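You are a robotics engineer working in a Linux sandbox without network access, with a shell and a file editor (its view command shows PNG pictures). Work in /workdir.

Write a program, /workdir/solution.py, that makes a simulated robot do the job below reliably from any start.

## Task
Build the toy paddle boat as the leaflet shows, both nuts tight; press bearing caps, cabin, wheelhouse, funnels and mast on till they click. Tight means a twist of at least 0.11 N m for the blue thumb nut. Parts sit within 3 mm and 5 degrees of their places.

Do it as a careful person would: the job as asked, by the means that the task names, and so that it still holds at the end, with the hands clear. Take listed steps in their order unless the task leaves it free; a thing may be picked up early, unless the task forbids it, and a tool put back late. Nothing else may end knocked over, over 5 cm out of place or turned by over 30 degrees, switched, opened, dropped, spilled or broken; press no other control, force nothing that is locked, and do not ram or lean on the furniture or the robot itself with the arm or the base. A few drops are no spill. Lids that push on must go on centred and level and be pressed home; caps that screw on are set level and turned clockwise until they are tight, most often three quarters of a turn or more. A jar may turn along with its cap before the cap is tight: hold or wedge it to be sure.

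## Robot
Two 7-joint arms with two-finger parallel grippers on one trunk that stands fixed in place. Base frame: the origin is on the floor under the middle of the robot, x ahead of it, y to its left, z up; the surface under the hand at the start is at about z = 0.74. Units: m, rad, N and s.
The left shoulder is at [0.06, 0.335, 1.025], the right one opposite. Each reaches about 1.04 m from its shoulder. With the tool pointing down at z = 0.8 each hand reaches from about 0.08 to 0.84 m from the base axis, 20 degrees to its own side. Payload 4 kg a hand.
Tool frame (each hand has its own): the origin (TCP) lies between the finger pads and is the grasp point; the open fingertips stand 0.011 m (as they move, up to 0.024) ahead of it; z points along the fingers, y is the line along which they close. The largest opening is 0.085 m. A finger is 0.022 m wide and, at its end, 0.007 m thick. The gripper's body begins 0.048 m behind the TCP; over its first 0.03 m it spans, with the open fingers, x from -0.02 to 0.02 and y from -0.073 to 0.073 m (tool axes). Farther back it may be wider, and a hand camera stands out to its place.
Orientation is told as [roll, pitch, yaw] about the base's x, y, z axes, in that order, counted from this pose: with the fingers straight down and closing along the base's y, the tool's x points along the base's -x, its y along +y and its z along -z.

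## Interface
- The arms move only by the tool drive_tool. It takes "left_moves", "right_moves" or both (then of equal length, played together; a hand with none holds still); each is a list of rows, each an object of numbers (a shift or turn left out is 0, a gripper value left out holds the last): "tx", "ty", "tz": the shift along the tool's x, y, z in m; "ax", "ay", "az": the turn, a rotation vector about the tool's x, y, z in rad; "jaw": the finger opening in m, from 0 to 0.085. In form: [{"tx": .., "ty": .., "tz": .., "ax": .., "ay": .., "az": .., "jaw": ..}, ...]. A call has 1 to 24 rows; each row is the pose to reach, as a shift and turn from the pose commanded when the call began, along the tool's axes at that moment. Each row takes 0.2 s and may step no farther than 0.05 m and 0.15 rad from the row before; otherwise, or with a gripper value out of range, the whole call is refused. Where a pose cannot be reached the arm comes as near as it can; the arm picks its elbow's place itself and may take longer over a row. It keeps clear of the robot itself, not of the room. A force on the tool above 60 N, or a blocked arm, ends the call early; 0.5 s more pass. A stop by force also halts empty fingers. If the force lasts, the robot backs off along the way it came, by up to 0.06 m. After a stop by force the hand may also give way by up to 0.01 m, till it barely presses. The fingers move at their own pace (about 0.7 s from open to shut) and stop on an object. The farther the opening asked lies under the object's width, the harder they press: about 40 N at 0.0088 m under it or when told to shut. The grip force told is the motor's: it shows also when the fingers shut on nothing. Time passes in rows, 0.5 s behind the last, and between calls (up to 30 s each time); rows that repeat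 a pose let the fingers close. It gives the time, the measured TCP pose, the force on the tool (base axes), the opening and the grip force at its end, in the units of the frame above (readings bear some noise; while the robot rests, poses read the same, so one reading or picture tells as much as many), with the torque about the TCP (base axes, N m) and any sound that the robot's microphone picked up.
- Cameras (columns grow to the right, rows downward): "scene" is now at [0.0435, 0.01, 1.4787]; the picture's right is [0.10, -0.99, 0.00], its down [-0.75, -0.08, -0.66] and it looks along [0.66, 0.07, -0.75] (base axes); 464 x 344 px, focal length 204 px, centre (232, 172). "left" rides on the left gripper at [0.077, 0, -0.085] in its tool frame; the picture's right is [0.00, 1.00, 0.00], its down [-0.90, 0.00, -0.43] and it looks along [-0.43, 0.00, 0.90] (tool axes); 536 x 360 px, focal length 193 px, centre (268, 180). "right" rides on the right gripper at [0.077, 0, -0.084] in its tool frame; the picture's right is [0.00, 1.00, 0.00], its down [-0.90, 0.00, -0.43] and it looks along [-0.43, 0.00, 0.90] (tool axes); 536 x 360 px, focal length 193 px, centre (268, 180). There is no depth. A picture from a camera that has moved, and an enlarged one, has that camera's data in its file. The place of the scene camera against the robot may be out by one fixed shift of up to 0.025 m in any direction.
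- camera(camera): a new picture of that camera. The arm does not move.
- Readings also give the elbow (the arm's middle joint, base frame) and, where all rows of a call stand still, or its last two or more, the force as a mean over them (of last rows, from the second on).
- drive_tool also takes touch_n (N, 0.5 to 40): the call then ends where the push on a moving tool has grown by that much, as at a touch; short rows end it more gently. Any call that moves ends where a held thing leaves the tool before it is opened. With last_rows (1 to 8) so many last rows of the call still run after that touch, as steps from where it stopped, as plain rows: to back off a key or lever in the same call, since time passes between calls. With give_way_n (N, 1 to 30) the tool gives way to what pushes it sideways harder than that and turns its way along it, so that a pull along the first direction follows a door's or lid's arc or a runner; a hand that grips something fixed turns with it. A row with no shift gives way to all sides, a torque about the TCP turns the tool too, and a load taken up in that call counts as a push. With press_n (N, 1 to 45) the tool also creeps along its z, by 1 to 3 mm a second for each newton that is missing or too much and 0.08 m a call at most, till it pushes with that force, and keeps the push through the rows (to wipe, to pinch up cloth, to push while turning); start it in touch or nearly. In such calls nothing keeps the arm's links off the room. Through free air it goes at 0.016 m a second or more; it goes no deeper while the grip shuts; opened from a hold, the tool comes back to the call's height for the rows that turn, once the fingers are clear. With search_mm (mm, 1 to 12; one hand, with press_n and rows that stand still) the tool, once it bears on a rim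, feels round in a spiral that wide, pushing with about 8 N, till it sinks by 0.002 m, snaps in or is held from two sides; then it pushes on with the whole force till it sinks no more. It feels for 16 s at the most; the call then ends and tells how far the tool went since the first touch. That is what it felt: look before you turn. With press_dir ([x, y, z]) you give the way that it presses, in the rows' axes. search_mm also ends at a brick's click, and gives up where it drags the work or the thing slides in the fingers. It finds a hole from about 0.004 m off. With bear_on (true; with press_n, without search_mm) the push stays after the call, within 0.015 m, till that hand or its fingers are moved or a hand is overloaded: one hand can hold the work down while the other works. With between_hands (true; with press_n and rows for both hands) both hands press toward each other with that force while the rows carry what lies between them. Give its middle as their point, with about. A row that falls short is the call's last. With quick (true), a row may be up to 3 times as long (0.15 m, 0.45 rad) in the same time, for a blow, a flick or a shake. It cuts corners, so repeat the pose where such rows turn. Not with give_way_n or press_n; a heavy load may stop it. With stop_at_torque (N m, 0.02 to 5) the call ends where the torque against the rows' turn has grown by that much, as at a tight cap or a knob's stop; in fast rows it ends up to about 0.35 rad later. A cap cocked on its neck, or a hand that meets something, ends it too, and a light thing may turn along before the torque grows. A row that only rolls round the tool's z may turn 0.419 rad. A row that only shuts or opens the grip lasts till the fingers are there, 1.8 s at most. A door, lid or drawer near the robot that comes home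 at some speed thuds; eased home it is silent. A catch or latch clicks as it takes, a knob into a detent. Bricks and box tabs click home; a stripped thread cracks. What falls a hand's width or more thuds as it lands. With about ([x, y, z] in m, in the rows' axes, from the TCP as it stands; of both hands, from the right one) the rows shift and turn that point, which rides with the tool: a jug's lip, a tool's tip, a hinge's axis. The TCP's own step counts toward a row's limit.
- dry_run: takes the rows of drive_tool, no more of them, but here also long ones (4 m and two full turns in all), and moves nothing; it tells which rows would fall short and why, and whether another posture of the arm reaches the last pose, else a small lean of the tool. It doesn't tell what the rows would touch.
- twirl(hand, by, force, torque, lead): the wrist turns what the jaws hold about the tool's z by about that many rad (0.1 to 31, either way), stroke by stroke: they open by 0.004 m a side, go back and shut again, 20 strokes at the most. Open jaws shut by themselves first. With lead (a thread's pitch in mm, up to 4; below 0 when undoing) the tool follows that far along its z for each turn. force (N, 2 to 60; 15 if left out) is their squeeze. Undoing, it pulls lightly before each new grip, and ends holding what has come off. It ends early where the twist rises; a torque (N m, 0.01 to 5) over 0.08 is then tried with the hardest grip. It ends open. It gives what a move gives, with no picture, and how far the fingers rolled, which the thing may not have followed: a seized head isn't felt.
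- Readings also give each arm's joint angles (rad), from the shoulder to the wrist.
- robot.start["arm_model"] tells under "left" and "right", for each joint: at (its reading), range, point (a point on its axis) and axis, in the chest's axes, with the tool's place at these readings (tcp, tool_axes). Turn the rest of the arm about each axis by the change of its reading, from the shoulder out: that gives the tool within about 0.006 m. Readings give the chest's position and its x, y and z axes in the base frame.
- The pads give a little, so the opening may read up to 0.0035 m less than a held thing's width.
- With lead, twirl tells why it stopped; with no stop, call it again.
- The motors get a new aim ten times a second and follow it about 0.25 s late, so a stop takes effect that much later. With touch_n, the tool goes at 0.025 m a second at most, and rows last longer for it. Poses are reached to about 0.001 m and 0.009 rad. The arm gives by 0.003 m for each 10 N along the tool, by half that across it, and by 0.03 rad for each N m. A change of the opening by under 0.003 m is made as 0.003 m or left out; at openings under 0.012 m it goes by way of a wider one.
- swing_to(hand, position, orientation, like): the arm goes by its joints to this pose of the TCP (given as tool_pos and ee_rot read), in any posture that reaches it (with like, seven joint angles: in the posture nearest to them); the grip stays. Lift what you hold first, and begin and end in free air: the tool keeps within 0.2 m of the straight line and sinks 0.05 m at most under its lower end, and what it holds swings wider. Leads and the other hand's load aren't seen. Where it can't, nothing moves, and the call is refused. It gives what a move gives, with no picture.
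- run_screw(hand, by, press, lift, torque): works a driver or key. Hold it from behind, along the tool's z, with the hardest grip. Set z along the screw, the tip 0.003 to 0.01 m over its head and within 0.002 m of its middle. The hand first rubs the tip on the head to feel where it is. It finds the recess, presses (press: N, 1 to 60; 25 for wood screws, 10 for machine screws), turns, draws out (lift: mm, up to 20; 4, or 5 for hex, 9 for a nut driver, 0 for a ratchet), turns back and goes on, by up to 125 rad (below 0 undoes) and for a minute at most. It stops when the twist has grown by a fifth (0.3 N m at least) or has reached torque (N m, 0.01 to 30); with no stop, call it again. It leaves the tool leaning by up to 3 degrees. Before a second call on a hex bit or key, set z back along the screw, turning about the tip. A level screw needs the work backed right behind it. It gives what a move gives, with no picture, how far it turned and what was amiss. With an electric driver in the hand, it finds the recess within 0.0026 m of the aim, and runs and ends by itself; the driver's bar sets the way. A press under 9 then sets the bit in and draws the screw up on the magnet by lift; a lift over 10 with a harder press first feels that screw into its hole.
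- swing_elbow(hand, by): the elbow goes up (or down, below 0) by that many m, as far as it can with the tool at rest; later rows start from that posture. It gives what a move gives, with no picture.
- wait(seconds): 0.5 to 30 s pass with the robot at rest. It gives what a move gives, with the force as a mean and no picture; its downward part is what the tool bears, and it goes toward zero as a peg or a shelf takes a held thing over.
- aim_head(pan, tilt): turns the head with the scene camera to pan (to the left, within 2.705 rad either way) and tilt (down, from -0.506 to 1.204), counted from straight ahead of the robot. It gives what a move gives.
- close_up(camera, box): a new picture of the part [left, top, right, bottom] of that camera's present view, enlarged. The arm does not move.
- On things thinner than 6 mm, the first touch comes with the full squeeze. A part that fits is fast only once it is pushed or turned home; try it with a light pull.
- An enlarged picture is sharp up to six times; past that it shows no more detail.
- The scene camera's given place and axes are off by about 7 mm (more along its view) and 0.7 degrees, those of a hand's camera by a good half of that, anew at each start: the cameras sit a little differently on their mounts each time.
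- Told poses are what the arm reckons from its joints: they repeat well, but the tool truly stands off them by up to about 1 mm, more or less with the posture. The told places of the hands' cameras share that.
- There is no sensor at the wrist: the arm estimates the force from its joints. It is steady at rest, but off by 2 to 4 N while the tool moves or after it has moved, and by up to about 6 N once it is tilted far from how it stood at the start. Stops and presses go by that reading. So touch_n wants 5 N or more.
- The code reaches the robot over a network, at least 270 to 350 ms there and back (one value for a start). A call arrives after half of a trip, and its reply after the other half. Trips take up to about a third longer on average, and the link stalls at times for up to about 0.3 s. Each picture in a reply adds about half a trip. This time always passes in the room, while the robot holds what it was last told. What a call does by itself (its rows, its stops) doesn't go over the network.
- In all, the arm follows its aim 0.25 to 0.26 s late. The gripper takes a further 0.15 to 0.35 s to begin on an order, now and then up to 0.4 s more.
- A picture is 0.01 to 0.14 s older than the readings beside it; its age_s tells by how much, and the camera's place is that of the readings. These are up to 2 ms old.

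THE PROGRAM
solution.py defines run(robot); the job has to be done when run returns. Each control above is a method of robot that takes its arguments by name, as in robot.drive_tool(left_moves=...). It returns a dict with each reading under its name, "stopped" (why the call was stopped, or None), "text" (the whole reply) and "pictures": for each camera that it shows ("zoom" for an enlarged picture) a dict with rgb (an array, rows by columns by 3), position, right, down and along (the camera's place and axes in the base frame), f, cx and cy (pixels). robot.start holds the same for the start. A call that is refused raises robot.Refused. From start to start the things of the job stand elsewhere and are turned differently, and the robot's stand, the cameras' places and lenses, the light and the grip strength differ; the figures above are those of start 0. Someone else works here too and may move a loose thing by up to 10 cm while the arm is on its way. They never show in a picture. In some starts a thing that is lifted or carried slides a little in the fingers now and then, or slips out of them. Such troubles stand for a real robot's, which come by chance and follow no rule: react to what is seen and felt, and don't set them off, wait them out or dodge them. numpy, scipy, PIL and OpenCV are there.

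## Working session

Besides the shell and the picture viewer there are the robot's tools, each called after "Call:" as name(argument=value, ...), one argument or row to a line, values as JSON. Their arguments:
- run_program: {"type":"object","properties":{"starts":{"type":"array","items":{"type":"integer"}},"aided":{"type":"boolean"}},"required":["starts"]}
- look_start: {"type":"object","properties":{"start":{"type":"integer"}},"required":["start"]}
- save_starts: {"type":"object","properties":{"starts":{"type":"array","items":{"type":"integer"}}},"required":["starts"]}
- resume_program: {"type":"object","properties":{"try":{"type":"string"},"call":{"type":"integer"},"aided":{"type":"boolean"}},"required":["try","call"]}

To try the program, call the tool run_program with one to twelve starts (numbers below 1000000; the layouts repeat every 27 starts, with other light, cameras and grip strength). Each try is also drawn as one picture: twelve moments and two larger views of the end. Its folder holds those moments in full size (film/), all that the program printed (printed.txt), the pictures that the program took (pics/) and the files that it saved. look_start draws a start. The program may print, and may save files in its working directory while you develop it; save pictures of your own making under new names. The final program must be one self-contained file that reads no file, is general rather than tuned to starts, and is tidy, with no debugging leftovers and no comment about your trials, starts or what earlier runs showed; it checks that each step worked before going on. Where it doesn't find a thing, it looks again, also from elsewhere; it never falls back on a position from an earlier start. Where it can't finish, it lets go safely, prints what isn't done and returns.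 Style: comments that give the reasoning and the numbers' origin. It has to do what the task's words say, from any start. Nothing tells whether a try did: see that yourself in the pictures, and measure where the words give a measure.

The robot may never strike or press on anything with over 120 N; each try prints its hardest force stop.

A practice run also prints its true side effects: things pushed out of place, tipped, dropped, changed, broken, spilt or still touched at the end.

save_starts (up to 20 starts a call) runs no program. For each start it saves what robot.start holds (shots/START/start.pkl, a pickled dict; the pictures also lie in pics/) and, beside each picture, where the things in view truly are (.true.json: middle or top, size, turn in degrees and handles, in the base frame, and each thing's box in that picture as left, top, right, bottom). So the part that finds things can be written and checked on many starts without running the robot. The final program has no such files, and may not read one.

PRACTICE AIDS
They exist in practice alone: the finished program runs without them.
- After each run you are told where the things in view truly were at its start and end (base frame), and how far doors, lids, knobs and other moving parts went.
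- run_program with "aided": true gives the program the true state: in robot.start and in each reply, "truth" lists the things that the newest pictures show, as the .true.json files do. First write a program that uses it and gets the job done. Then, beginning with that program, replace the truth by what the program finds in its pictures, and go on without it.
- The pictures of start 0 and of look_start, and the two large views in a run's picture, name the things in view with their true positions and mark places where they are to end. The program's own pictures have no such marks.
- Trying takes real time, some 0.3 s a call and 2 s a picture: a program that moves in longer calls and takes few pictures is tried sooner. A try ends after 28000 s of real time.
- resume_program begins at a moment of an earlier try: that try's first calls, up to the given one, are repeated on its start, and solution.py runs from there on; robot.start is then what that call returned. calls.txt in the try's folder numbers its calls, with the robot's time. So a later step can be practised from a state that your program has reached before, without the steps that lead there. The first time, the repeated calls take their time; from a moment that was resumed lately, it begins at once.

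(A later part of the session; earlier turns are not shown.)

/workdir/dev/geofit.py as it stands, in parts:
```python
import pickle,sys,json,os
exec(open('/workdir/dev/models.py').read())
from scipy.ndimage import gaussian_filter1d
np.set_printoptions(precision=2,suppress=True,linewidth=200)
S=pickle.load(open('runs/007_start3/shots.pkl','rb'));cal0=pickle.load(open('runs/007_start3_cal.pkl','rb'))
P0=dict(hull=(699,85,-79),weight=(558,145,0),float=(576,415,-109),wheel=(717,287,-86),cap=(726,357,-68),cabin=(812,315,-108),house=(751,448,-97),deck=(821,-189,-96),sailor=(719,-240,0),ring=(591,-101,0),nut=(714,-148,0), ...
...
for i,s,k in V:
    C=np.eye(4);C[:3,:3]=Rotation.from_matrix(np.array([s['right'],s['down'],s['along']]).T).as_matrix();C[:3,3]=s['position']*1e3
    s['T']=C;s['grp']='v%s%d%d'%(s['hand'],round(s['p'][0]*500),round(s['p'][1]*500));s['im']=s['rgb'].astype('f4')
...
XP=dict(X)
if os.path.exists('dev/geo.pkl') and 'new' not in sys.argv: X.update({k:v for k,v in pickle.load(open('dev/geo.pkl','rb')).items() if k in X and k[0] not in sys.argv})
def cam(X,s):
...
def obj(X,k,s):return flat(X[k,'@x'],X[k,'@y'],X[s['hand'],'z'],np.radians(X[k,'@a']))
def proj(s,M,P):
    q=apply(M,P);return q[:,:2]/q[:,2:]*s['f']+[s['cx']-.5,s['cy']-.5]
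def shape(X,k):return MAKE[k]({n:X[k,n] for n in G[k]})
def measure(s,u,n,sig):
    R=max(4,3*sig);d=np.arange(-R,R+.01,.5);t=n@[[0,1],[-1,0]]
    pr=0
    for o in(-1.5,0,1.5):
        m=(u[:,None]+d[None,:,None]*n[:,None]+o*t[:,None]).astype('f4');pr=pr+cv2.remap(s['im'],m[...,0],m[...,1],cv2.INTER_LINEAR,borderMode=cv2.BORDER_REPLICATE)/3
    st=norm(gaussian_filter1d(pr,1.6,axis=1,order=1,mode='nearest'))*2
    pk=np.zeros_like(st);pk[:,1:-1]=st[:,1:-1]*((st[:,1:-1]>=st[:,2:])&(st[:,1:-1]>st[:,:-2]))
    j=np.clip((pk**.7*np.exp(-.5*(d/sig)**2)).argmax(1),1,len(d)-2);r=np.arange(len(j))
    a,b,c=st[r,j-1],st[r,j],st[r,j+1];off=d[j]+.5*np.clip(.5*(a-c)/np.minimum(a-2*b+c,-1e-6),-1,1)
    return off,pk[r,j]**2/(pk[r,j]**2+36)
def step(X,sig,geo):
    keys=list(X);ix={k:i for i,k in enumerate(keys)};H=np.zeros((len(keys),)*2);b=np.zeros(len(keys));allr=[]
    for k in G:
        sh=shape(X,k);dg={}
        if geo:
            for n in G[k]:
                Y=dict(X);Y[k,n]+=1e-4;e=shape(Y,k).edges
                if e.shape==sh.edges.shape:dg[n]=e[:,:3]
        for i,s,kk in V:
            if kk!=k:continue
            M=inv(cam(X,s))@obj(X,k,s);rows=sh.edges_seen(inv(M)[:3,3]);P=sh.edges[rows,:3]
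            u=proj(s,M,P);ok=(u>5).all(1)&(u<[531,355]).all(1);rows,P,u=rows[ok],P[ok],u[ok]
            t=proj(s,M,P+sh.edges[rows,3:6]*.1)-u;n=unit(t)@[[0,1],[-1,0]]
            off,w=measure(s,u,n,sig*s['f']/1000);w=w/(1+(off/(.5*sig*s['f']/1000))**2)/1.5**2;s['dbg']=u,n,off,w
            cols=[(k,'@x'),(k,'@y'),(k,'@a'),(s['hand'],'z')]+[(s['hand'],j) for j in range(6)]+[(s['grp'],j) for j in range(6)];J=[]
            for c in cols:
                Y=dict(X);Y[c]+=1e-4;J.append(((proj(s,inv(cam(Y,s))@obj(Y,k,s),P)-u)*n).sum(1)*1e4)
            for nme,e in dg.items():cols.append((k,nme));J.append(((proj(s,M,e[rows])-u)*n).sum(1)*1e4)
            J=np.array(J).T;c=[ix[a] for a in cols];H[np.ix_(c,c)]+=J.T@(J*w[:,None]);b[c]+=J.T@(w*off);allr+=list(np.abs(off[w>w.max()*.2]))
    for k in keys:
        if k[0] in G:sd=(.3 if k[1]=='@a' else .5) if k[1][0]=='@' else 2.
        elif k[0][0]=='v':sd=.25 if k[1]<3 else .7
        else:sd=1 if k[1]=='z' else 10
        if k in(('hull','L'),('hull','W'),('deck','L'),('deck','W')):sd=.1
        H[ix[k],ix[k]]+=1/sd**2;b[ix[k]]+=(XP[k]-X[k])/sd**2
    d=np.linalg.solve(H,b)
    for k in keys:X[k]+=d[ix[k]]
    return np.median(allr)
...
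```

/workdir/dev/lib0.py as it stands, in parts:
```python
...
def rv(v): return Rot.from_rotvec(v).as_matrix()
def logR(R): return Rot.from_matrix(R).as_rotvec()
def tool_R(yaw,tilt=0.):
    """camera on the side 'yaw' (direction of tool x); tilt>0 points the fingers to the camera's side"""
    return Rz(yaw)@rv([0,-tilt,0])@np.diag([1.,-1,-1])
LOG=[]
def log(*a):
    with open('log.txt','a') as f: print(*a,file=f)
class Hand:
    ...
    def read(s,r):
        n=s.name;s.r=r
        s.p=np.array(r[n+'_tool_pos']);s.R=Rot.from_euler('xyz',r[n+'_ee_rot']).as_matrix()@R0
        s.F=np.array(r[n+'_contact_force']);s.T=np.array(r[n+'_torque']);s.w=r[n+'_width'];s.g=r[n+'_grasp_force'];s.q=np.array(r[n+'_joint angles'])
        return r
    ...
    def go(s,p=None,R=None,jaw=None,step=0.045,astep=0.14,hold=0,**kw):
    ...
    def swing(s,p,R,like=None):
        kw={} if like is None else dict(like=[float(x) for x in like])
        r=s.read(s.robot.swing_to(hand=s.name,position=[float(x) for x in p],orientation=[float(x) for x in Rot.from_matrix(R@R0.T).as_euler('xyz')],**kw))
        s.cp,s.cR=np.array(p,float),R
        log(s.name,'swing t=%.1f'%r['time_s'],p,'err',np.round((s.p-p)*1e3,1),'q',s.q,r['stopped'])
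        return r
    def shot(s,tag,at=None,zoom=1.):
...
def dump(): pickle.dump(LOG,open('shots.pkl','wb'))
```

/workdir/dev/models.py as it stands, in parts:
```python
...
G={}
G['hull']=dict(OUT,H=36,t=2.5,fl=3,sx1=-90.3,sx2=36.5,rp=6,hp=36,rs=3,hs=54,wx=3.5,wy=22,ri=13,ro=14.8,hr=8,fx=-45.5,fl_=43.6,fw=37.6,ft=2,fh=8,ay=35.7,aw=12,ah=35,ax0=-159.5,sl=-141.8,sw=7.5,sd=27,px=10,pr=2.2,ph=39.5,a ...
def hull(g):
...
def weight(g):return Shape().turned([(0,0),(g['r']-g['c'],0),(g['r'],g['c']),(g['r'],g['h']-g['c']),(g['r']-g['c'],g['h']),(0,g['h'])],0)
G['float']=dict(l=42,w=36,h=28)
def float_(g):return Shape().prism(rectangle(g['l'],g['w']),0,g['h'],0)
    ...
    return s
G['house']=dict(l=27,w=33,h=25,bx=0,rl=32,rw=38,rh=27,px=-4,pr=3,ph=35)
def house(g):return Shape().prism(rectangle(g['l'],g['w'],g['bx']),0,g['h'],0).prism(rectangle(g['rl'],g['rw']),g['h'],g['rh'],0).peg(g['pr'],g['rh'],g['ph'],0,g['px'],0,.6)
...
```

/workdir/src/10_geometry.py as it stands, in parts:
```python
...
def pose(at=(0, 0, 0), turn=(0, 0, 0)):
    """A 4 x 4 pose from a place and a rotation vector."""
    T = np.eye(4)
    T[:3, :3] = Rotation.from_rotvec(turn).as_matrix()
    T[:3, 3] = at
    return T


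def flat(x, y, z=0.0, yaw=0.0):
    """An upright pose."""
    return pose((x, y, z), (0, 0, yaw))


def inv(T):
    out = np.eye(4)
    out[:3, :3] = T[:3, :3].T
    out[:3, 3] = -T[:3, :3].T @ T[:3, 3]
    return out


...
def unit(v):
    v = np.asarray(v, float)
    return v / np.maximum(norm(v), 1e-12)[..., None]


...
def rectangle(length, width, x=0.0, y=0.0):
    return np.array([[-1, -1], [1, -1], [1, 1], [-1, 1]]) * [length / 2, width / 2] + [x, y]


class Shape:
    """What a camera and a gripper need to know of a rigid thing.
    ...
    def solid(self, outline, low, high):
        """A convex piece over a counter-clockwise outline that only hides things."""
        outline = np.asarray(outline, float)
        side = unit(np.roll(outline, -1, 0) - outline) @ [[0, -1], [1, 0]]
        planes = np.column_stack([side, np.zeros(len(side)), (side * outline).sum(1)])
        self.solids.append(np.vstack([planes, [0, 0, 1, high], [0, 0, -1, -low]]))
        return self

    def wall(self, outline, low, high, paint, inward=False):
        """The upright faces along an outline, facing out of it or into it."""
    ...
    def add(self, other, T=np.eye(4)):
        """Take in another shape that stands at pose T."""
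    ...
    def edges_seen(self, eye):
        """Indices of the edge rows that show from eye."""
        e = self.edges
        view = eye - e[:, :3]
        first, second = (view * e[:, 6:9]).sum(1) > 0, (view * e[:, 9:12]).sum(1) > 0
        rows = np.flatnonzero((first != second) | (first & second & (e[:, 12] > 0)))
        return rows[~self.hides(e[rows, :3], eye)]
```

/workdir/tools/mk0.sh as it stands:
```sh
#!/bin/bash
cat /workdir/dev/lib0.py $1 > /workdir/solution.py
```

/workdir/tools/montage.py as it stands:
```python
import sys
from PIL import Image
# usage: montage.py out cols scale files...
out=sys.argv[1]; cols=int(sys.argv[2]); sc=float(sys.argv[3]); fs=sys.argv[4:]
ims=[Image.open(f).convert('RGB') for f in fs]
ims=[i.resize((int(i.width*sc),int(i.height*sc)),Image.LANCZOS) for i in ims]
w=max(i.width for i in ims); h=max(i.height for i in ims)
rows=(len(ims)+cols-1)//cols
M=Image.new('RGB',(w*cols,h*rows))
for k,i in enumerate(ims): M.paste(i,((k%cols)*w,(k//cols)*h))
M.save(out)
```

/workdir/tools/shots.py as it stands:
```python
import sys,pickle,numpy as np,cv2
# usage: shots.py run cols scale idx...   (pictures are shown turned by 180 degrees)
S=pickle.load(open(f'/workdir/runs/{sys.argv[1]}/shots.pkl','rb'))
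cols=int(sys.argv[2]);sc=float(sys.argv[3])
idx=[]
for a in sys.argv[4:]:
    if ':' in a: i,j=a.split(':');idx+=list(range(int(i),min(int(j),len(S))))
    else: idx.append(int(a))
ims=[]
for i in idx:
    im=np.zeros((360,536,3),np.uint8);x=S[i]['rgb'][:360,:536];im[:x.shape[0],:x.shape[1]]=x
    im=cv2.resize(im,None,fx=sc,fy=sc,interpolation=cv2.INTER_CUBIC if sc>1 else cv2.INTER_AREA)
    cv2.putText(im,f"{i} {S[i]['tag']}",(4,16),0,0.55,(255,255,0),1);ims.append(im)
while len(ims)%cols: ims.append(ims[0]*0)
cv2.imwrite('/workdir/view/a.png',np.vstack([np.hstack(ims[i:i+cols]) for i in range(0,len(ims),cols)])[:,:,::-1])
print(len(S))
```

View /workdir/view/a.png

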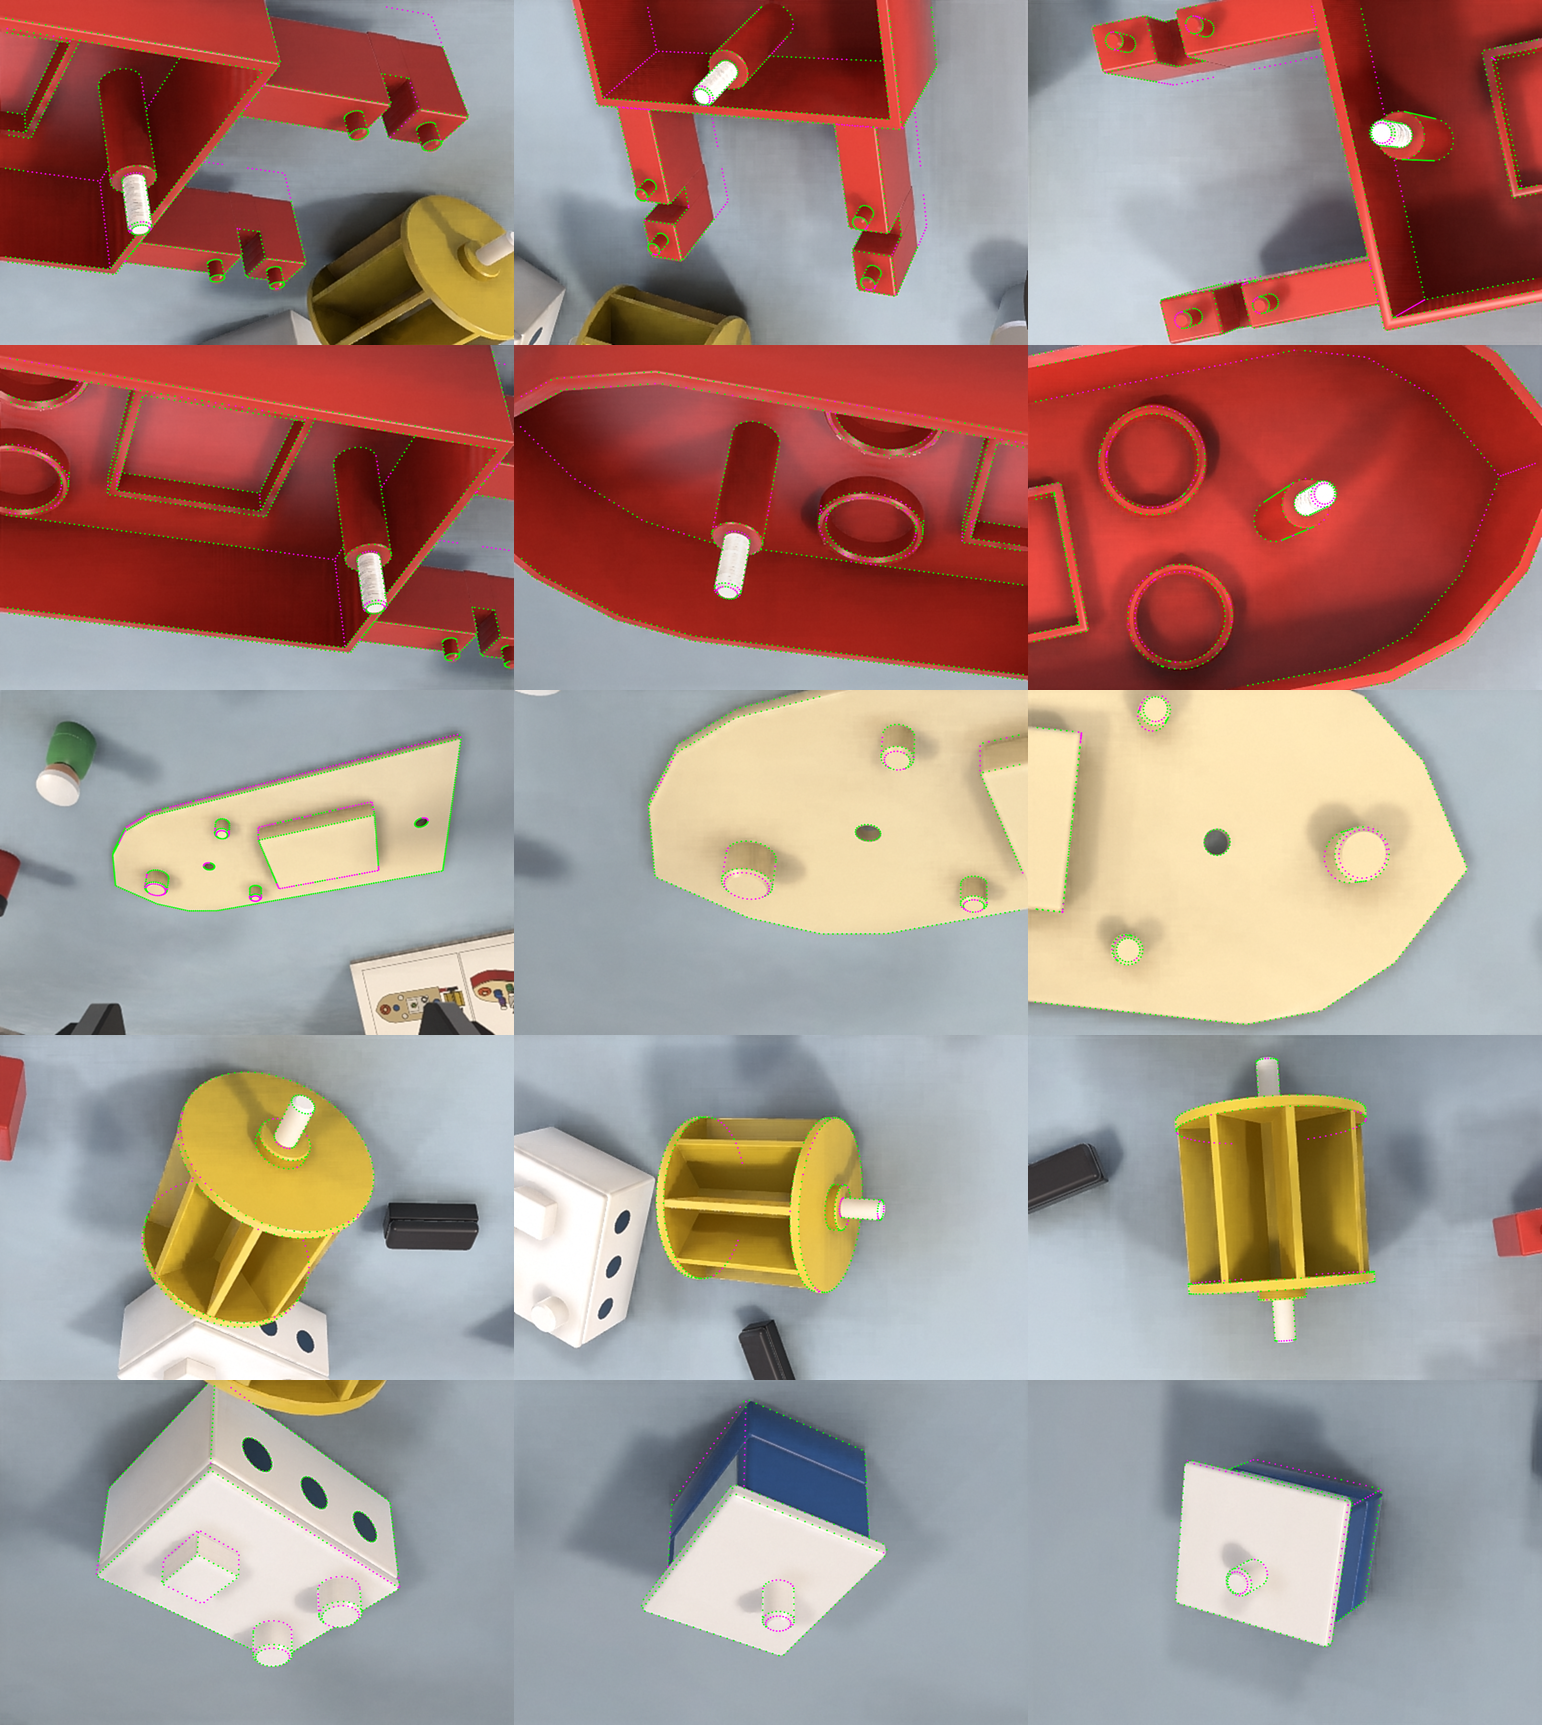

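```bash
cd /workdir; python3 - <<'EOF'
import re
s=open('dev/models.py').read()
s=s.replace("ph=39.5,ab=0)","ph=43,ab=13)").replace("H=36,t=2.5,fl=3,","H=38,t=3,fl=4,").replace("hp=36,","hp=38,").replace("hr=8,","hr=10,").replace("fh=8,","fh=10.5,").replace("ah=35,","ah=37.7,").replace("wx=3.5","wx=4.5").replace("ay=35.7","ay=35")
s=s.replace("G['house']=dict(l=27,w=33,h=25,bx=0,","G['house']=dict(l=28,w=34,h=25,bx=0,")
s=s.replace("G['float']=dict(l=42,w=36,h=28)","G['float']=dict(l=42,w=36,h=28.)")
open('dev/models.py','w').write(s)
s=open('dev/geofit.py').read()
s=s.replace("C[:3,3]=s['position']*1e3","C[:3,3]=s['position']*1e3-{'left':[.25,.95,-1.47],'right':[1.04,.07,-.5]}[s['hand']]")
s=s.replace("sd=1 if k[1]=='z'","sd=.5 if k[1]=='z'")
open('dev/geofit.py','w').write(s)
EOF
python3 dev/geofit.py new; python3 tools/montage.py view/a.png 3 0.48 view/geo/{002,008,012,016,033,069,071,073,075,077,006,066}.png
```

```text
8 1.62; 6 0.83; 6 0.65; 5 0.59; 5 0.36; 4 0.33; 3 0.3; 3 0.28; 2 0.25; 2 0.24; 2 0.23; 
hull @x=704.04 @y=58.13 @a=-78.79 L=209.04 W=95.90 x1=50.72 x2=70.83 y2=41.87 x3=88.73 y3=26.86 H=37.90 t=2.80 fl=3.98 sx1=-89.71 sx2=36.82 rp=6.06 hp=37.93 rs=3.04 hs=53.79 wx=4.67 wy=22.06 ri=12.46 ro=14.70 hr=9.89 fx=-45.52 fl_=43.26 fw=37.23 ft=2.26 fh=10.89 ay=35.11 aw=11.68 ah=37.68 ax0=-159.55 sl=-141.92 sw=7.55 sd=28.03 px=10.05 pr=2.13 ph=43.23 ab=14.45
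deck @x=821.27 @y=-189.48 @a=-96.37 L=208.99 W=96.03 x1=50.43 x2=70.51 y2=42.06 x3=88.42 y3=27.12 t=3.07 sx1=-89.73 sx2=36.61 rh=3.46 bx=-33.59 bl=61.82 bw=45.86 bh=12.78 px=15.54 py=31.03 pr=3.89 ph=11.11 qx=72.68 qr=6.99 qh=13.55
weight @x=557.64 @y=145.60 @a=0.00 r=12.02 h=20.06 c=1.00
float @x=576.25 @y=415.47 @a=-109.30 l=41.76 w=35.52 h=26.95
wheel @x=716.85 @y=287.41 @a=-85.92 r=26.88 w=24.17 t=2.70 hr=7.02 hw=27.30 ar=3.05 aw=39.63 z=26.48
cap @x=725.51 @y=357.34 @a=-68.08 l=29.81 w=11.29 h1=7.68 l2=29.64 w2=11.41 h=11.15
cabin @x=811.76 @y=315.57 @a=-107.63 l=67.90 w=51.88 h=33.06 px=-21.31 py=14.14 pr=5.93 ph=42.45 qx=17.01 ql=13.48 qw=15.57 qh=41.14 ox=20.17 oz=17.90 orr=4.88 o0=-0.50
house @x=750.45 @y=448.05 @a=-96.56 l=27.19 w=31.64 h=25.37 bx=-0.84 rl=31.85 rw=37.89 rh=27.46 px=-4.04 pr=2.96 ph=35.42
sailor @x=718.85 @y=-240.42 @a=0.01 r=8.69 h1=10.56 r2=8.02 h2=18.58 r3=3.91 h3=21.44 r4=6.90 h4=26.11 h5=31.30 r5=8.03 h=34.32
ring @x=591.08 @y=-101.20 @a=-0.00 r=17.01 c=3.00 h=9.90 ri=7.48 ci=1.88
nut @x=713.98 @y=-148.09 @a=-0.00 r=10.79 h1=12.72 r2=9.62 h2=16.65 h=18.00
funnel @x=655.05 @y=-222.79 @a=0.01 r=9.40 h1=29.98 r2=10.41 h=37.89 ri=6.29
mast @x=567.41 @y=-305.08 @a=0.01 r=9.09 h1=8.48 r2=3.86 h2=12.65 h3=38.71 r3=5.98 h4=41.84 h5=44.75 r4=4.02 h=46.88
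left 0=2.41 1=-1.87 2=3.12 3=-9.35 4=0.82 5=-7.30 z=739.75
right 0=-4.24 1=1.50 2=2.26 3=0.04 4=-4.12 5=2.73 z=740.05
views [0.11 0.14 0.14 0.3  0.23 0.19]
```

View /workdir/view/a.png

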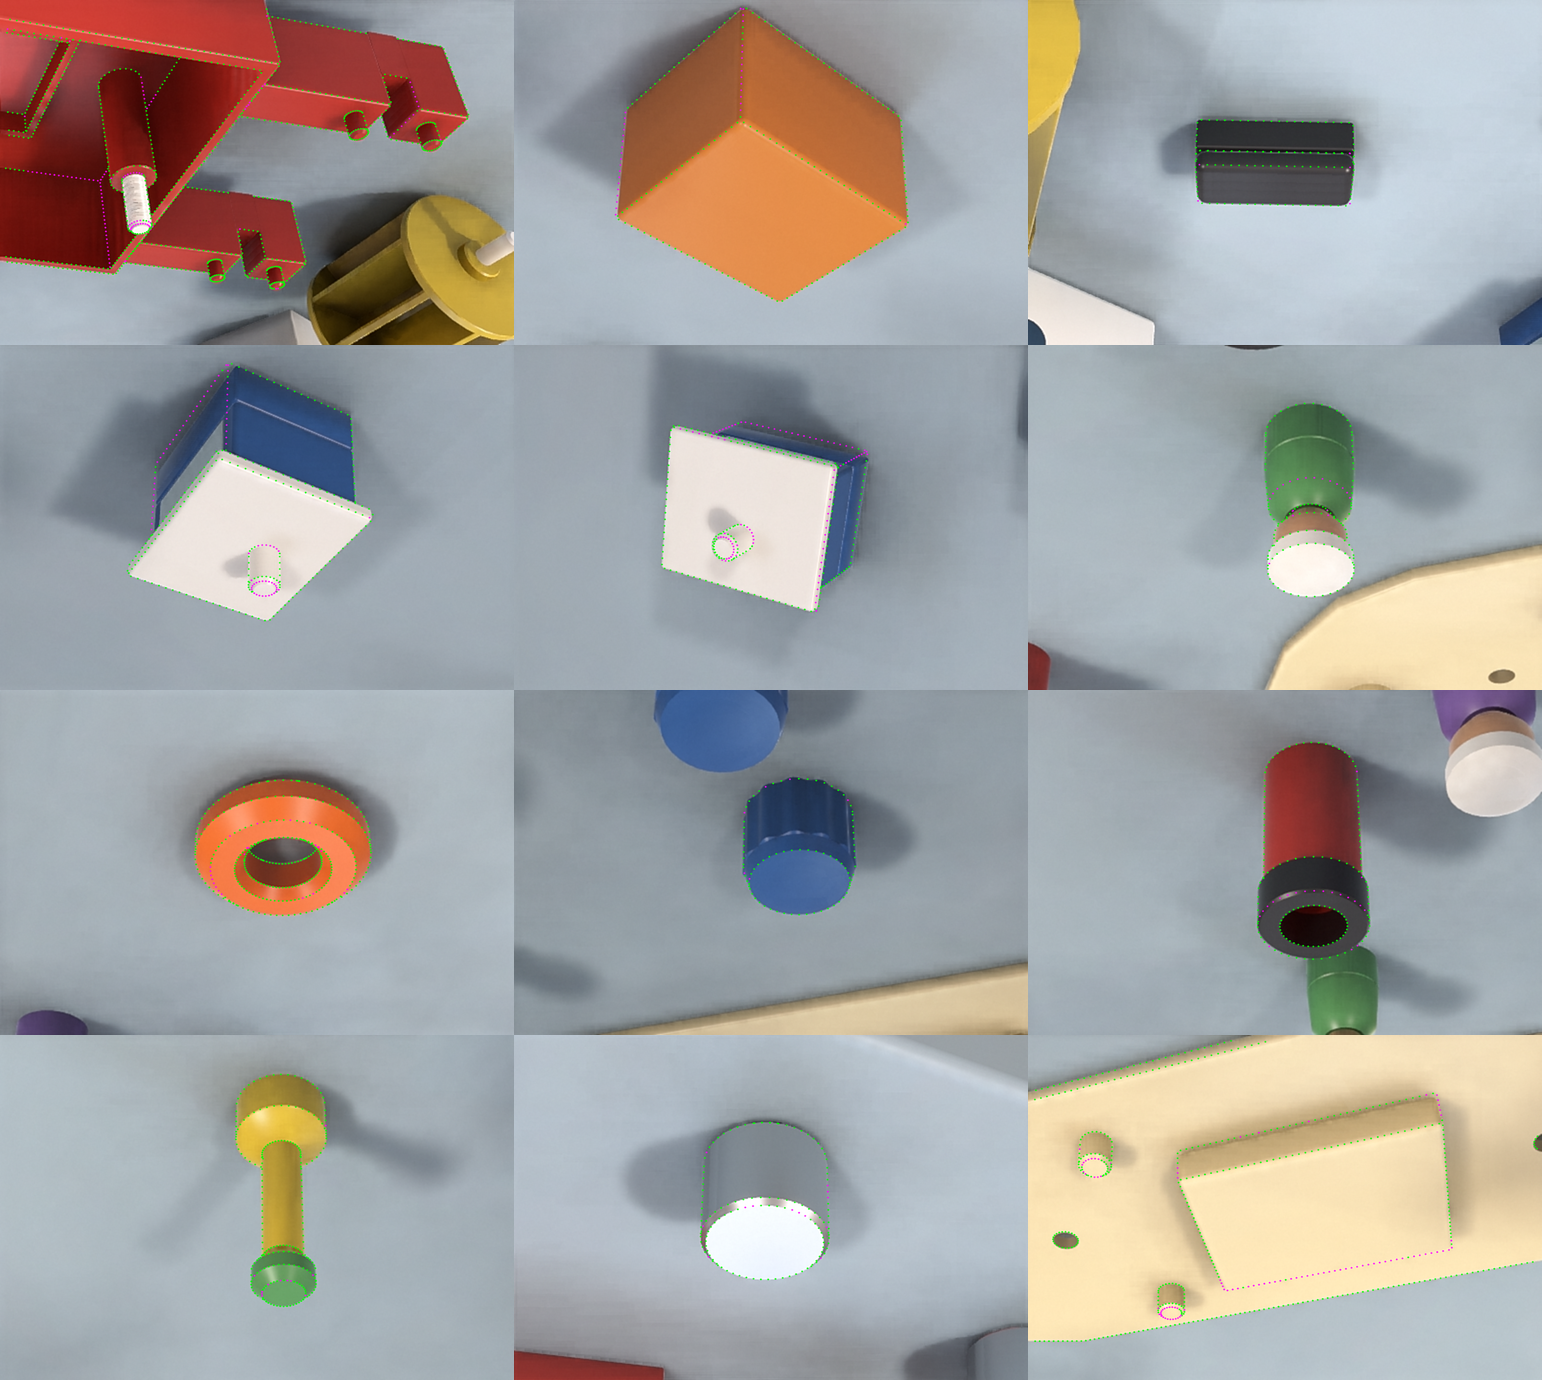

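```bash
cd /workdir; sed -i "s/G\['house'\]=dict(l=28,w=34,h=25,bx=0,/G['house']=dict(l=26,w=32,h=25,bx=-1.3,/" dev/models.py; PLAN='[(3,0),(3,1),(2,1),(2,1)]' python3 dev/geofit.py house | grep house; cat > dev/fingfit.py <<'EOF'
import pickle,sys,os
exec(open('/workdir/dev/models.py').read())
from scipy.ndimage import gaussian_filter1d
src=open('dev/geofit.py').read()
exec(src[src.index('def proj'):src.index('def shape')]);exec(src[src.index('def measure'):src.index('def step')])
np.set_printoptions(precision=2,suppress=True,linewidth=200)
S=pickle.load(open('runs/007_start3/shots.pkl','rb'));XG=pickle.load(open('dev/geo.pkl','rb'))
def tool(s):T=np.eye(4);T[:3,:3]=s['R'];T[:3,3]=s['p']*1e3;return T
MT={}
for h in('left','right'):
    Ms=[]
    for s in S:
        if s['hand']!=h or s['tag'][0]=='f':continue
        C=np.eye(4);C[:3,:3]=Rotation.from_matrix(np.array([s['right'],s['down'],s['along']]).T).as_matrix();C[:3,3]=s['position']*1e3-{'left':[.25,.95,-1.47],'right':[1.04,.07,-.5]}[h]
        Ms.append(inv(tool(s))@C@pose([XG[h,i] for i in range(3)],[XG[h,i]*1e-3 for i in range(3,6)]))
    M=np.eye(4);M[:3,:3]=Rotation.from_matrix([m[:3,:3] for m in Ms]).mean().as_matrix();M[:3,3]=np.mean([m[:3,3] for m in Ms],0);MT[h]=M;print(h,M[:3,3],M[:3,2]*1e3,M[:3,0]*1e3)
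g=dict(a=11,l=37.5,r=4,ts=1.3,tp=7.6,z0=11,gap=0,ly=37,lz=44,toe=0,toe2=0)
def pads(g,w):
    tip=g['z0']+np.sqrt(g['ly']**2+g['lz']**2-(g['ly']-(85.4-w)/2)**2)-g['lz']
    an=np.linspace(0,np.pi/2,5);arc=np.c_[g['a']-g['r']+g['r']*np.cos(an),-g['r']+g['r']*np.sin(an)]
    o=np.vstack([[[-g['a'],-g['l']],[g['a'],-g['l']]],arc,arc[::-1]*[-1,1]])
    p=Shape().wall(o,-g['ts'],0,0).wall(o,-g['tp'],-g['ts'],0).solid(o,-g['tp'],0)
    p.solid(rectangle(27,40,0,-g['l']-20-4),-14,-1)
    T=pose((0,w/2+g['gap'],tip),(np.pi/2+1e-3*(g['toe']+g['toe2']*(w-50)/35),0,0))
    return Shape().add(p,T).add(p,flat(0,0,0,np.pi)@T)
V=[s for s in S if s['tag'][:2]=='f0']
X={('g',k):float(v) for k,v in g.items()}
for h in MT:
    for i in range(6):X[h,i]=0.
for s in V:s['im']=s['rgb'].astype('f4');s['id']=s['hand']+s['tag'];X[s['id'],'w']=0.
XP=dict(X)
def ev(X,s):return pads({k:X['g',k] for k in g},s['w']*1e3+X[s['id'],'w']),inv(MT[s['hand']]@pose([X[s['hand'],i] for i in range(3)],[X[s['hand'],i]*1e-3 for i in range(3,6)]))
def step(sig,free):
    keys=list(X);ix={k:i for i,k in enumerate(keys)};H=np.zeros((len(keys),)*2);b=np.zeros(len(keys));al=[]
    for s in V:
        sh,M=ev(X,s);rows=sh.edges_seen(inv(M)[:3,3]);P=sh.edges[rows,:3];u=proj(s,M,P);ok=(u>5).all(1)&(u<[531,355]).all(1);rows,P,u=rows[ok],P[ok],u[ok]
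        n=unit(proj(s,M,P+sh.edges[rows,3:6]*.1)-u)@[[0,1],[-1,0]];off,w=measure(s,u,n,sig);w=w/(1+(off/(.5*sig))**2);s['dbg']=u,n,off,w;al+=list(abs(off[w>.3]))
        cols=[k for k in keys if k[0] in('g',s['hand'],s['id'])];J=[]
        for c in cols:
            Y=dict(X);Y[c]+=1e-4;s2,M2=ev(Y,s);J.append(((proj(s,M2,s2.edges[rows,:3])-u)*n).sum(1)*1e4)
        J=np.array(J).T;c=[ix[a] for a in cols];H[np.ix_(c,c)]+=J.T@(J*w[:,None]);b[c]+=J.T@(w*off)
    for k in keys:
        sd=(5 if 'toe' in k[1] else 1.5) if k[0]=='g' else .1 if k[1]=='w' else free*(1 if k[1]<3 else 2)
        H[ix[k],ix[k]]+=1/sd**2;b[ix[k]]+=(XP[k]-X[k])/sd**2
    for k,d in zip(keys,np.linalg.solve(H,b)):X[k]+=d
    return np.median(al)
for sig in(10,8,5,3,2,1.5,1.5):print(round(step(sig,.3),2),end=' ')
print({k:round(v,2) for k,v in X.items()})
for sig in(1.5,1.5,1.5):print(round(step(sig,3),2),end=' ')
print(' '.join('%s%s=%.2f'%(k[0][:1],k[1],v) for k,v in X.items()))
ims=[]
for s in [V[i] for i in(0,1,4,9,12,15)]:
    im=cv2.resize(s['rgb'],None,fx=2,fy=2,interpolation=cv2.INTER_CUBIC)
    for u,n,o,w in zip(*s['dbg']):cv2.circle(im,tuple(np.round((u*2+.5)*8).astype(int).tolist()),14,(0,255,0) if w>.3 else (255,0,255),-1,cv2.LINE_AA,3)
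    ims.append(im[:,200:900])
cv2.imwrite('view/a.png',cv2.resize(np.vstack([np.hstack(ims[:3]),np.hstack(ims[3:])]),None,fx=.65,fy=.65,interpolation=cv2.INTER_AREA)[:,:,::-1])
EOF
python3 dev/fingfit.py | sed 's/np.float64//g'
```

```text
house @x=750.75 @y=448.19 @a=-96.62 l=25.82 w=32.98 h=24.52 bx=-1.07 rl=31.94 rw=37.99 rh=26.64 px=-4.04 pr=2.97 ph=34.59
left [ 77.26   2.49 -81.23] [-439.48    0.45  898.25] [  6.13 999.98   2.5 ]
right [ 74.53  -4.47 -84.11] [-430.03   -4.12  902.81] [ -4.77 999.99   2.29]
2.84 1.03 0.34 0.13 0.08 0.08 0.08 {('g', 'a'): (10.98), ('g', 'l'): (37.43), ('g', 'r'): (4.75), ('g', 'ts'): (1.56), ('g', 'tp'): (6.61), ('g', 'z0'): (10.5), ('g', 'gap'): (0.06), ('g', 'ly'): (36.89), ('g', 'lz'): (43.65), ('g', 'toe'): (0.19), ('g', 'toe2'): (0.43), ('left', 0): (-0.24), ('left', 1): (0.18), ('left', 2): (0.39), ('left', 3): (0.05), ('left', 4): (0.85), ('left', 5): (1.92), ('right', 0): (0.55), ('right', 1): (0.1), ('right', 2): (-0.23), ('right', 3): (-0.27), ('right', 4): (-1.23), ('right', 5): (0.88), ('leftf0.085', 'w'): (0.19), ('leftf0.06', 'w'): (-0.2), ('leftf0.035', 'w'): (0.1), ('leftf0.015', 'w'): (0.06), ('rightf0.085', 'w'): (0.12), ('rightf0.06', 'w'): (-0.27), ('rightf0.035', 'w'): (0.02), ('rightf0.015', 'w'): (-0.03)}
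0.08 0.07 0.07 ga=10.98 gl=37.43 gr=4.76 gts=1.55 gtp=6.60 gz0=10.81 ggap=0.04 gly=36.88 glz=43.63 gtoe=0.08 gtoe2=0.32 l0=-0.25 l1=0.10 l2=0.75 l3=0.40 l4=1.01 l5=2.18 r0=0.61 r1=-0.03 r2=0.11 r3=-0.32 r4=-1.68 r5=1.11 lw=0.16 lw=-0.21 lw=0.10 lw=0.08 rw=0.11 rw=-0.27 rw=0.03 rw=-0.01
```

View /workdir/view/a.png

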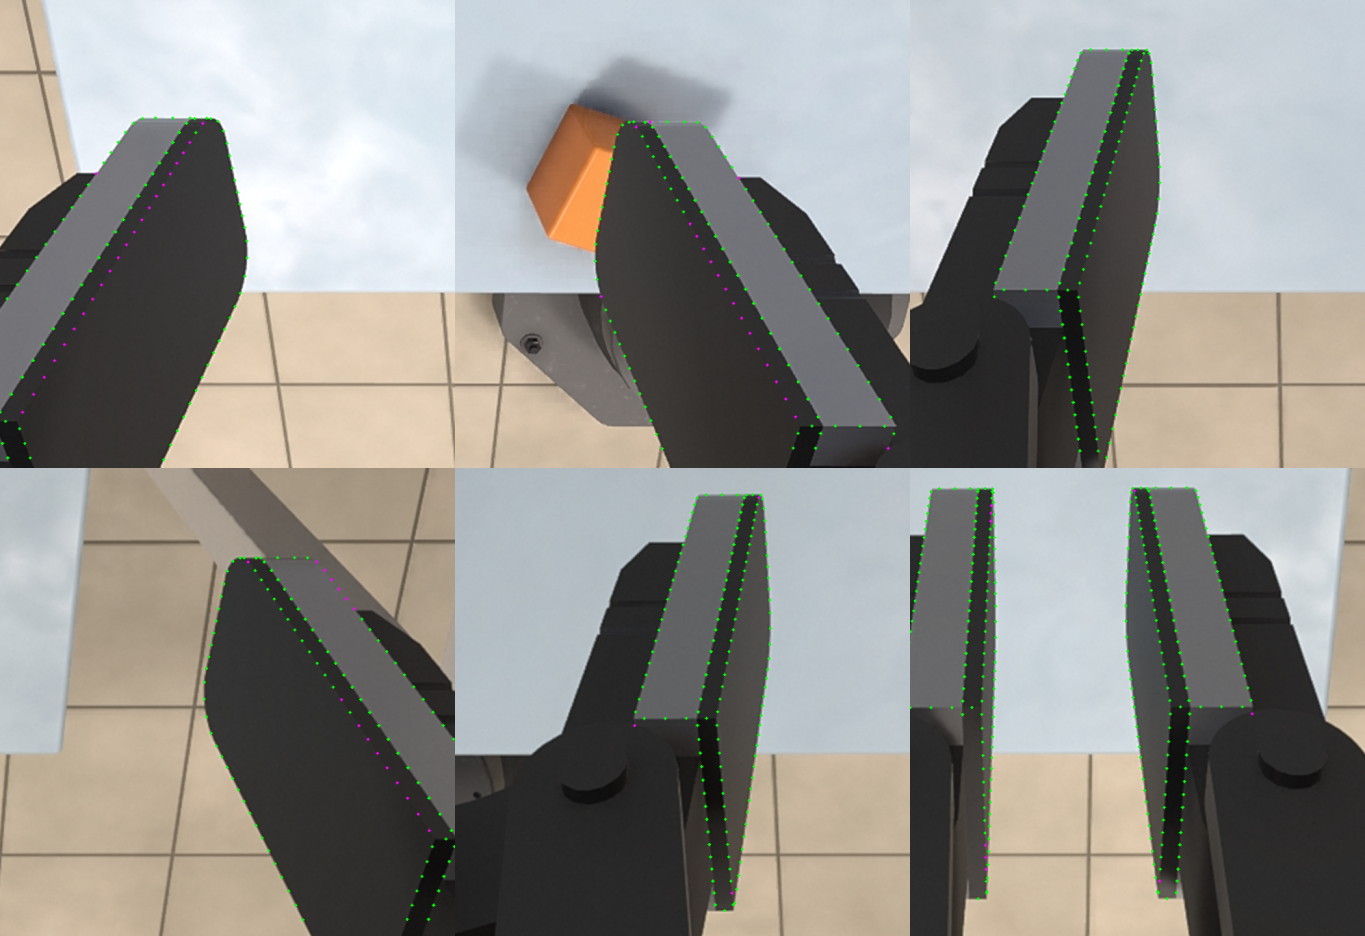

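```bash
cd /workdir; cat > dev/e3.py <<'EOF'
def run(robot):
    L,Rr=Hand(robot,'left'),Hand(robot,'right')
    try:
        L.go([0.55,0.15,1.0]);L.go(R=tool_R(-np.pi/2,0),hold=2)
        Rr.go([0.55,-0.3,1.1])
        R=tool_R(np.pi/2+0.001,1.57+.444-.3)
        Rr.swing(np.array([0.55,-0.15,1.07])-R@[.077,0,-.084],R)
        Rr.read(robot.wait(seconds=.5))
        def sh(tag,z=1.7,dz=0.07):
            L.read(robot.wait(seconds=.5));d=Rr.shot(tag,L.p+[0,0,dz],z);d['Lp']=L.p;d['LR']=L.R;d['Lw']=L.w
        for yaw in(-np.pi/2,0,np.pi/2):
            L.go(R=tool_R(yaw,0),hold=2)
            for w in((0.085,0.05,0.02) if yaw>1 else (0.02,)):
                L.go(jaw=w,hold=4);sh('g%.1f %g'%(yaw,w));sh('z',3.5,0.02)
        Rr.swing([0.45,-0.45,1.05],tool_R(0,0))
        L.go([0.62,0.12,0.88],tool_R(0,0),hold=2)
        p=L.cp.copy()
        log('steps')
        for d in([.3,0,0],[.6,0,0],[.6,.3,0],[0,0,0],[-1,0,0],[0,1,0],[0,0,0],[0,0,-10],[0,0,-20],[0,0,-30],[.3,0,-30],[0,0,-30],[0,0,0],[-77,0,0],[0,0,0],[0,0,-30]):
            L.go(p+np.array(d)*1e-3,hold=1)
            L.read(robot.wait(seconds=.5));log('   later',np.round((L.p-L.cp)*1e3,1),np.round(logR(L.R@L.cR.T)*1e3,0),L.F)
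    finally: dump()
EOF
tools/mk0.sh dev/e3.py; python3 - <<'EOF'
import pickle
S=pickle.load(open('/workdir/runs/006_start0/shots.pkl','rb'))
print({t['name']:t for s in S if s['truth'] for t in s['truth'] if 'leaf' in t['name'] or 'box' in t['name']})
EOF
```

```text
{}
```

Call:
run_program(
  starts=[3],
)

```text
start 3: the program crashed; ended at 8 s after 4 calls; force stops 0; side effects: none; picture: runs/008_start3/film.png
truly, at the start (base frame, m): red boat hull middle [0.699, 0.085, 0.767], turned -79.0 degrees; steel ballast weight middle [0.558, 0.145, 0.75], turned -74.0 degrees; steel ballast weight middle [0.596, 0.228, 0.75], turned -88.0 degrees; orange float block middle [0.576, 0.415, 0.754], turned -109.0 degrees; yellow paddle wheel middle [0.717, 0.287, 0.766], turned -86.0 degrees; cream deck middle [0.821, -0.189, 0.747], turned -96.0 degrees; green sailor middle [0.719, -0.24, 0.758], turned -126.0 degrees; purple sailor middle [0.636, -0.183, 0.758], turned -89.0 degrees; orange life ring middle [0.591, -0.101, 0.745], turned -124.0 degrees; black bearing cap middle [0.726, 0.357, 0.746], turned -68.0 degrees; blue thumb nut middle [0.714, -0.148, 0.749], turned -92.0 degrees; blue thumb nut middle [0.673, -0.145, 0.749], turned -93.0 degrees; white cabin middle [0.812, 0.315, 0.761], turned -108.0 degrees; red funnel middle [0.655, -0.223, 0.759], turned -88.0 degrees; red funnel middle [0.764, -0.343, 0.759], turned -53.0 degrees; yellow mast middle [0.568, -0.305, 0.763], turned -103.0 degrees
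truly, at the end (base frame, m): red boat hull middle [0.699, 0.085, 0.767], turned -79.0 degrees; steel ballast weight middle [0.558, 0.145, 0.75], turned -74.0 degrees; steel ballast weight middle [0.596, 0.228, 0.75], turned -88.0 degrees; orange float block middle [0.576, 0.415, 0.754], turned -109.0 degrees; yellow paddle wheel middle [0.717, 0.287, 0.766], turned -86.0 degrees; cream deck middle [0.821, -0.189, 0.747], turned -96.0 degrees; green sailor middle [0.719, -0.24, 0.758], turned -126.0 degrees; purple sailor middle [0.636, -0.183, 0.758], turned -89.0 degrees; orange life ring middle [0.591, -0.101, 0.745], turned -124.0 degrees; black bearing cap middle [0.726, 0.357, 0.746], turned -68.0 degrees; blue thumb nut middle [0.714, -0.148, 0.749], turned -92.0 degrees; blue thumb nut middle [0.673, -0.145, 0.749], turned -93.0 degrees; white cabin middle [0.812, 0.315, 0.761], turned -108.0 degrees; blue wheelhouse middle [0.751, 0.448, 0.757], turned -97.0 degrees; red funnel middle [0.655, -0.223, 0.759], turned -88.0 degrees; red funnel middle [0.764, -0.343, 0.759], turned -53.0 degrees
Traceback (most recent call last):
  File "solution.py", line 69, in run
    Rr.swing(np.array([0.55,-0.15,1.07])-R@[.077,0,-.084],R)
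    ~~~~~~~~^^^^^^^^^^^^^^^^^^^^^^^^^^^^^^^^^^^^^^^^^^^^^^^^
  File "solution.py", line 43, in swing
    r=s.read(s.robot.swing_to(hand=s.name,position=[float(x) for x in p],orientation=[float(x) for x in Rot.from_matrix(R@R0.T).as_euler('xyz')],**kw))
             ~~~~~~~~~~~~~~~~^^^^^^^^^^^^^^^^^^^^^^^^^^^^^^^^^^^^^^^^^^^^^^^^^^^^^^^^^^^^^^^^^^^^^^^^^^^^^^^^^^^^^^^^^^^^^^^^^^^^^^^^^^^^^^^^^^^^^^^^^
Refused: it found no way there; nothing moved
```

```bash
cd /workdir; sed -n '/steps/,$p' runs/008_start3/log.txt | sed 's/ T \[.*//' ; python3 tools/shots.py 008_start3 4 0.7 0:10
```

```text
Traceback (most recent call last):
  File "/workdir/tools/shots.py", line 15, in <module>
    cv2.imwrite('/workdir/view/a.png',np.vstack([np.hstack(ims[i:i+cols]) for i in range(0,len(ims),cols)])[:,:,::-1])
                                      ~~~~~~~~~^^^^^^^^^^^^^^^^^^^^^^^^^^^^^^^^^^^^^^^^^^^^^^^^^^^^^^^^^^^^
ValueError: need at least one array to concatenate
```

View /workdir/view/a.png

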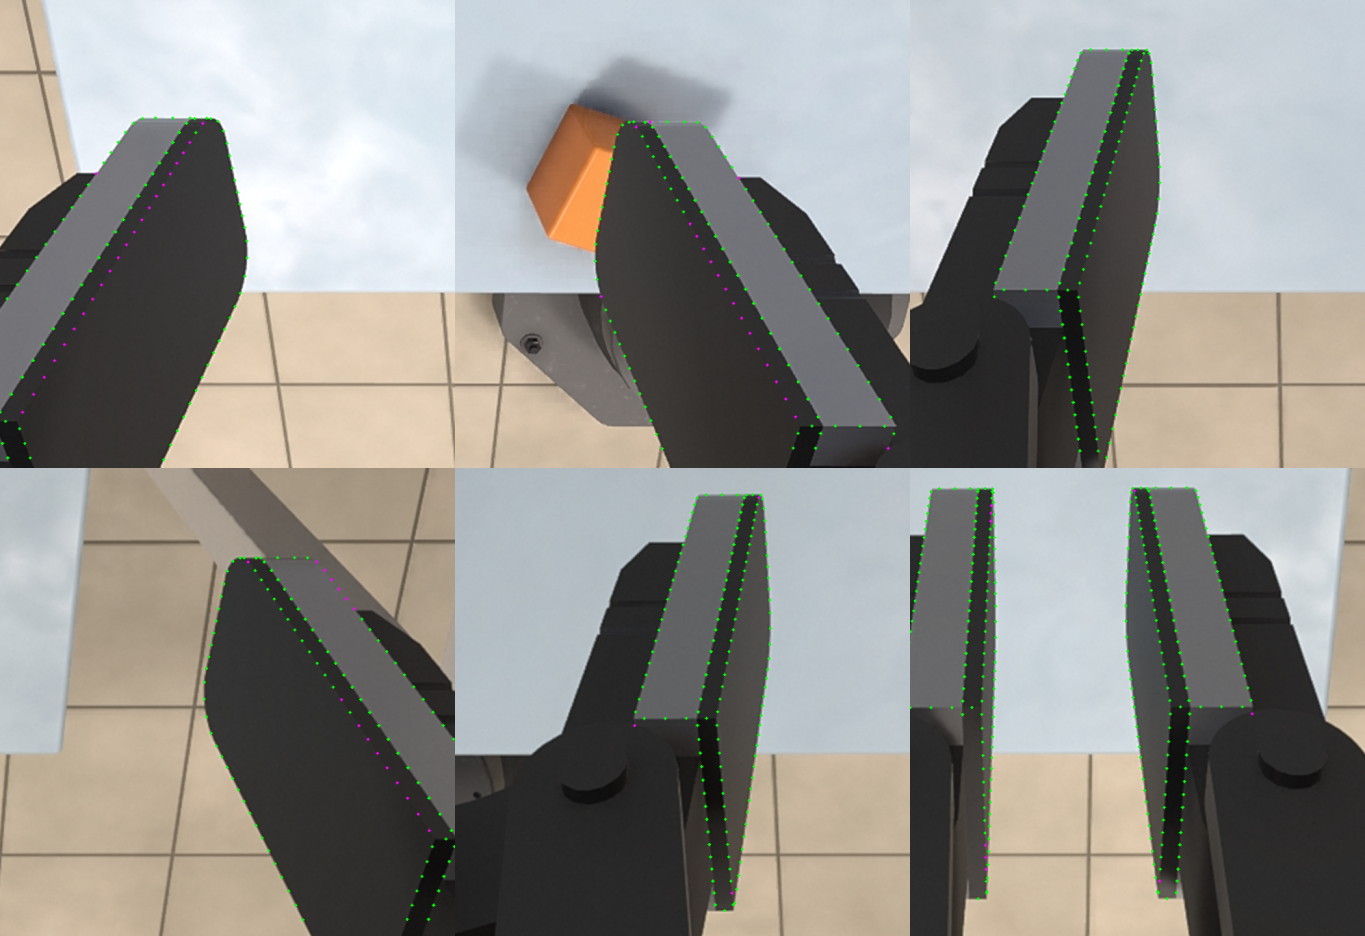

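```bash
cd /workdir; python3 - <<'EOF'
s=open('dev/e3.py').read()
a=s.index("        L.go([0.55,0.15,1.0])");b=s.index("        L.go([0.62,0.12,0.88]")
s=s[:a]+'''        Rr.go([0.45,-0.4,1.05])
        robot.aim_head(pan=0.2,tilt=0.5)
        B=rv([0,0.45,0])
        def sh(tag):
            L.read(robot.wait(seconds=.5));P=robot.camera(camera='scene')['pictures']['scene']
            q=np.array([P['right'],P['down'],P['along']])@(L.p-L.R[:,2]*0.06-P['position']);u=q[:2]/q[2]*P['f']+[232,172]
            d=dict(robot.close_up(camera='scene',box=[int(u[0]-62),int(u[1]-46),int(u[0]+62),int(u[1]+46)])['pictures']['zoom']);d.update(tag=tag,p=L.p,R=L.R,w=L.w);LOG.append(d)
        L.go([0.45,0.1,1.12],B@tool_R(np.pi,0))
        for yaw in(np.pi,-np.pi/2):
            L.go(R=B@tool_R(yaw,0),hold=2)
            for w in((0.085,0.05,0.02) if yaw>1 else (0.02,)):
                L.go(jaw=w,hold=4);sh('g%.1f %g'%(yaw,w))
'''+s[b:]
open('dev/e3.py','w').write(s)
EOF
tools/mk0.sh dev/e3.py
```

```text
(no output)
```

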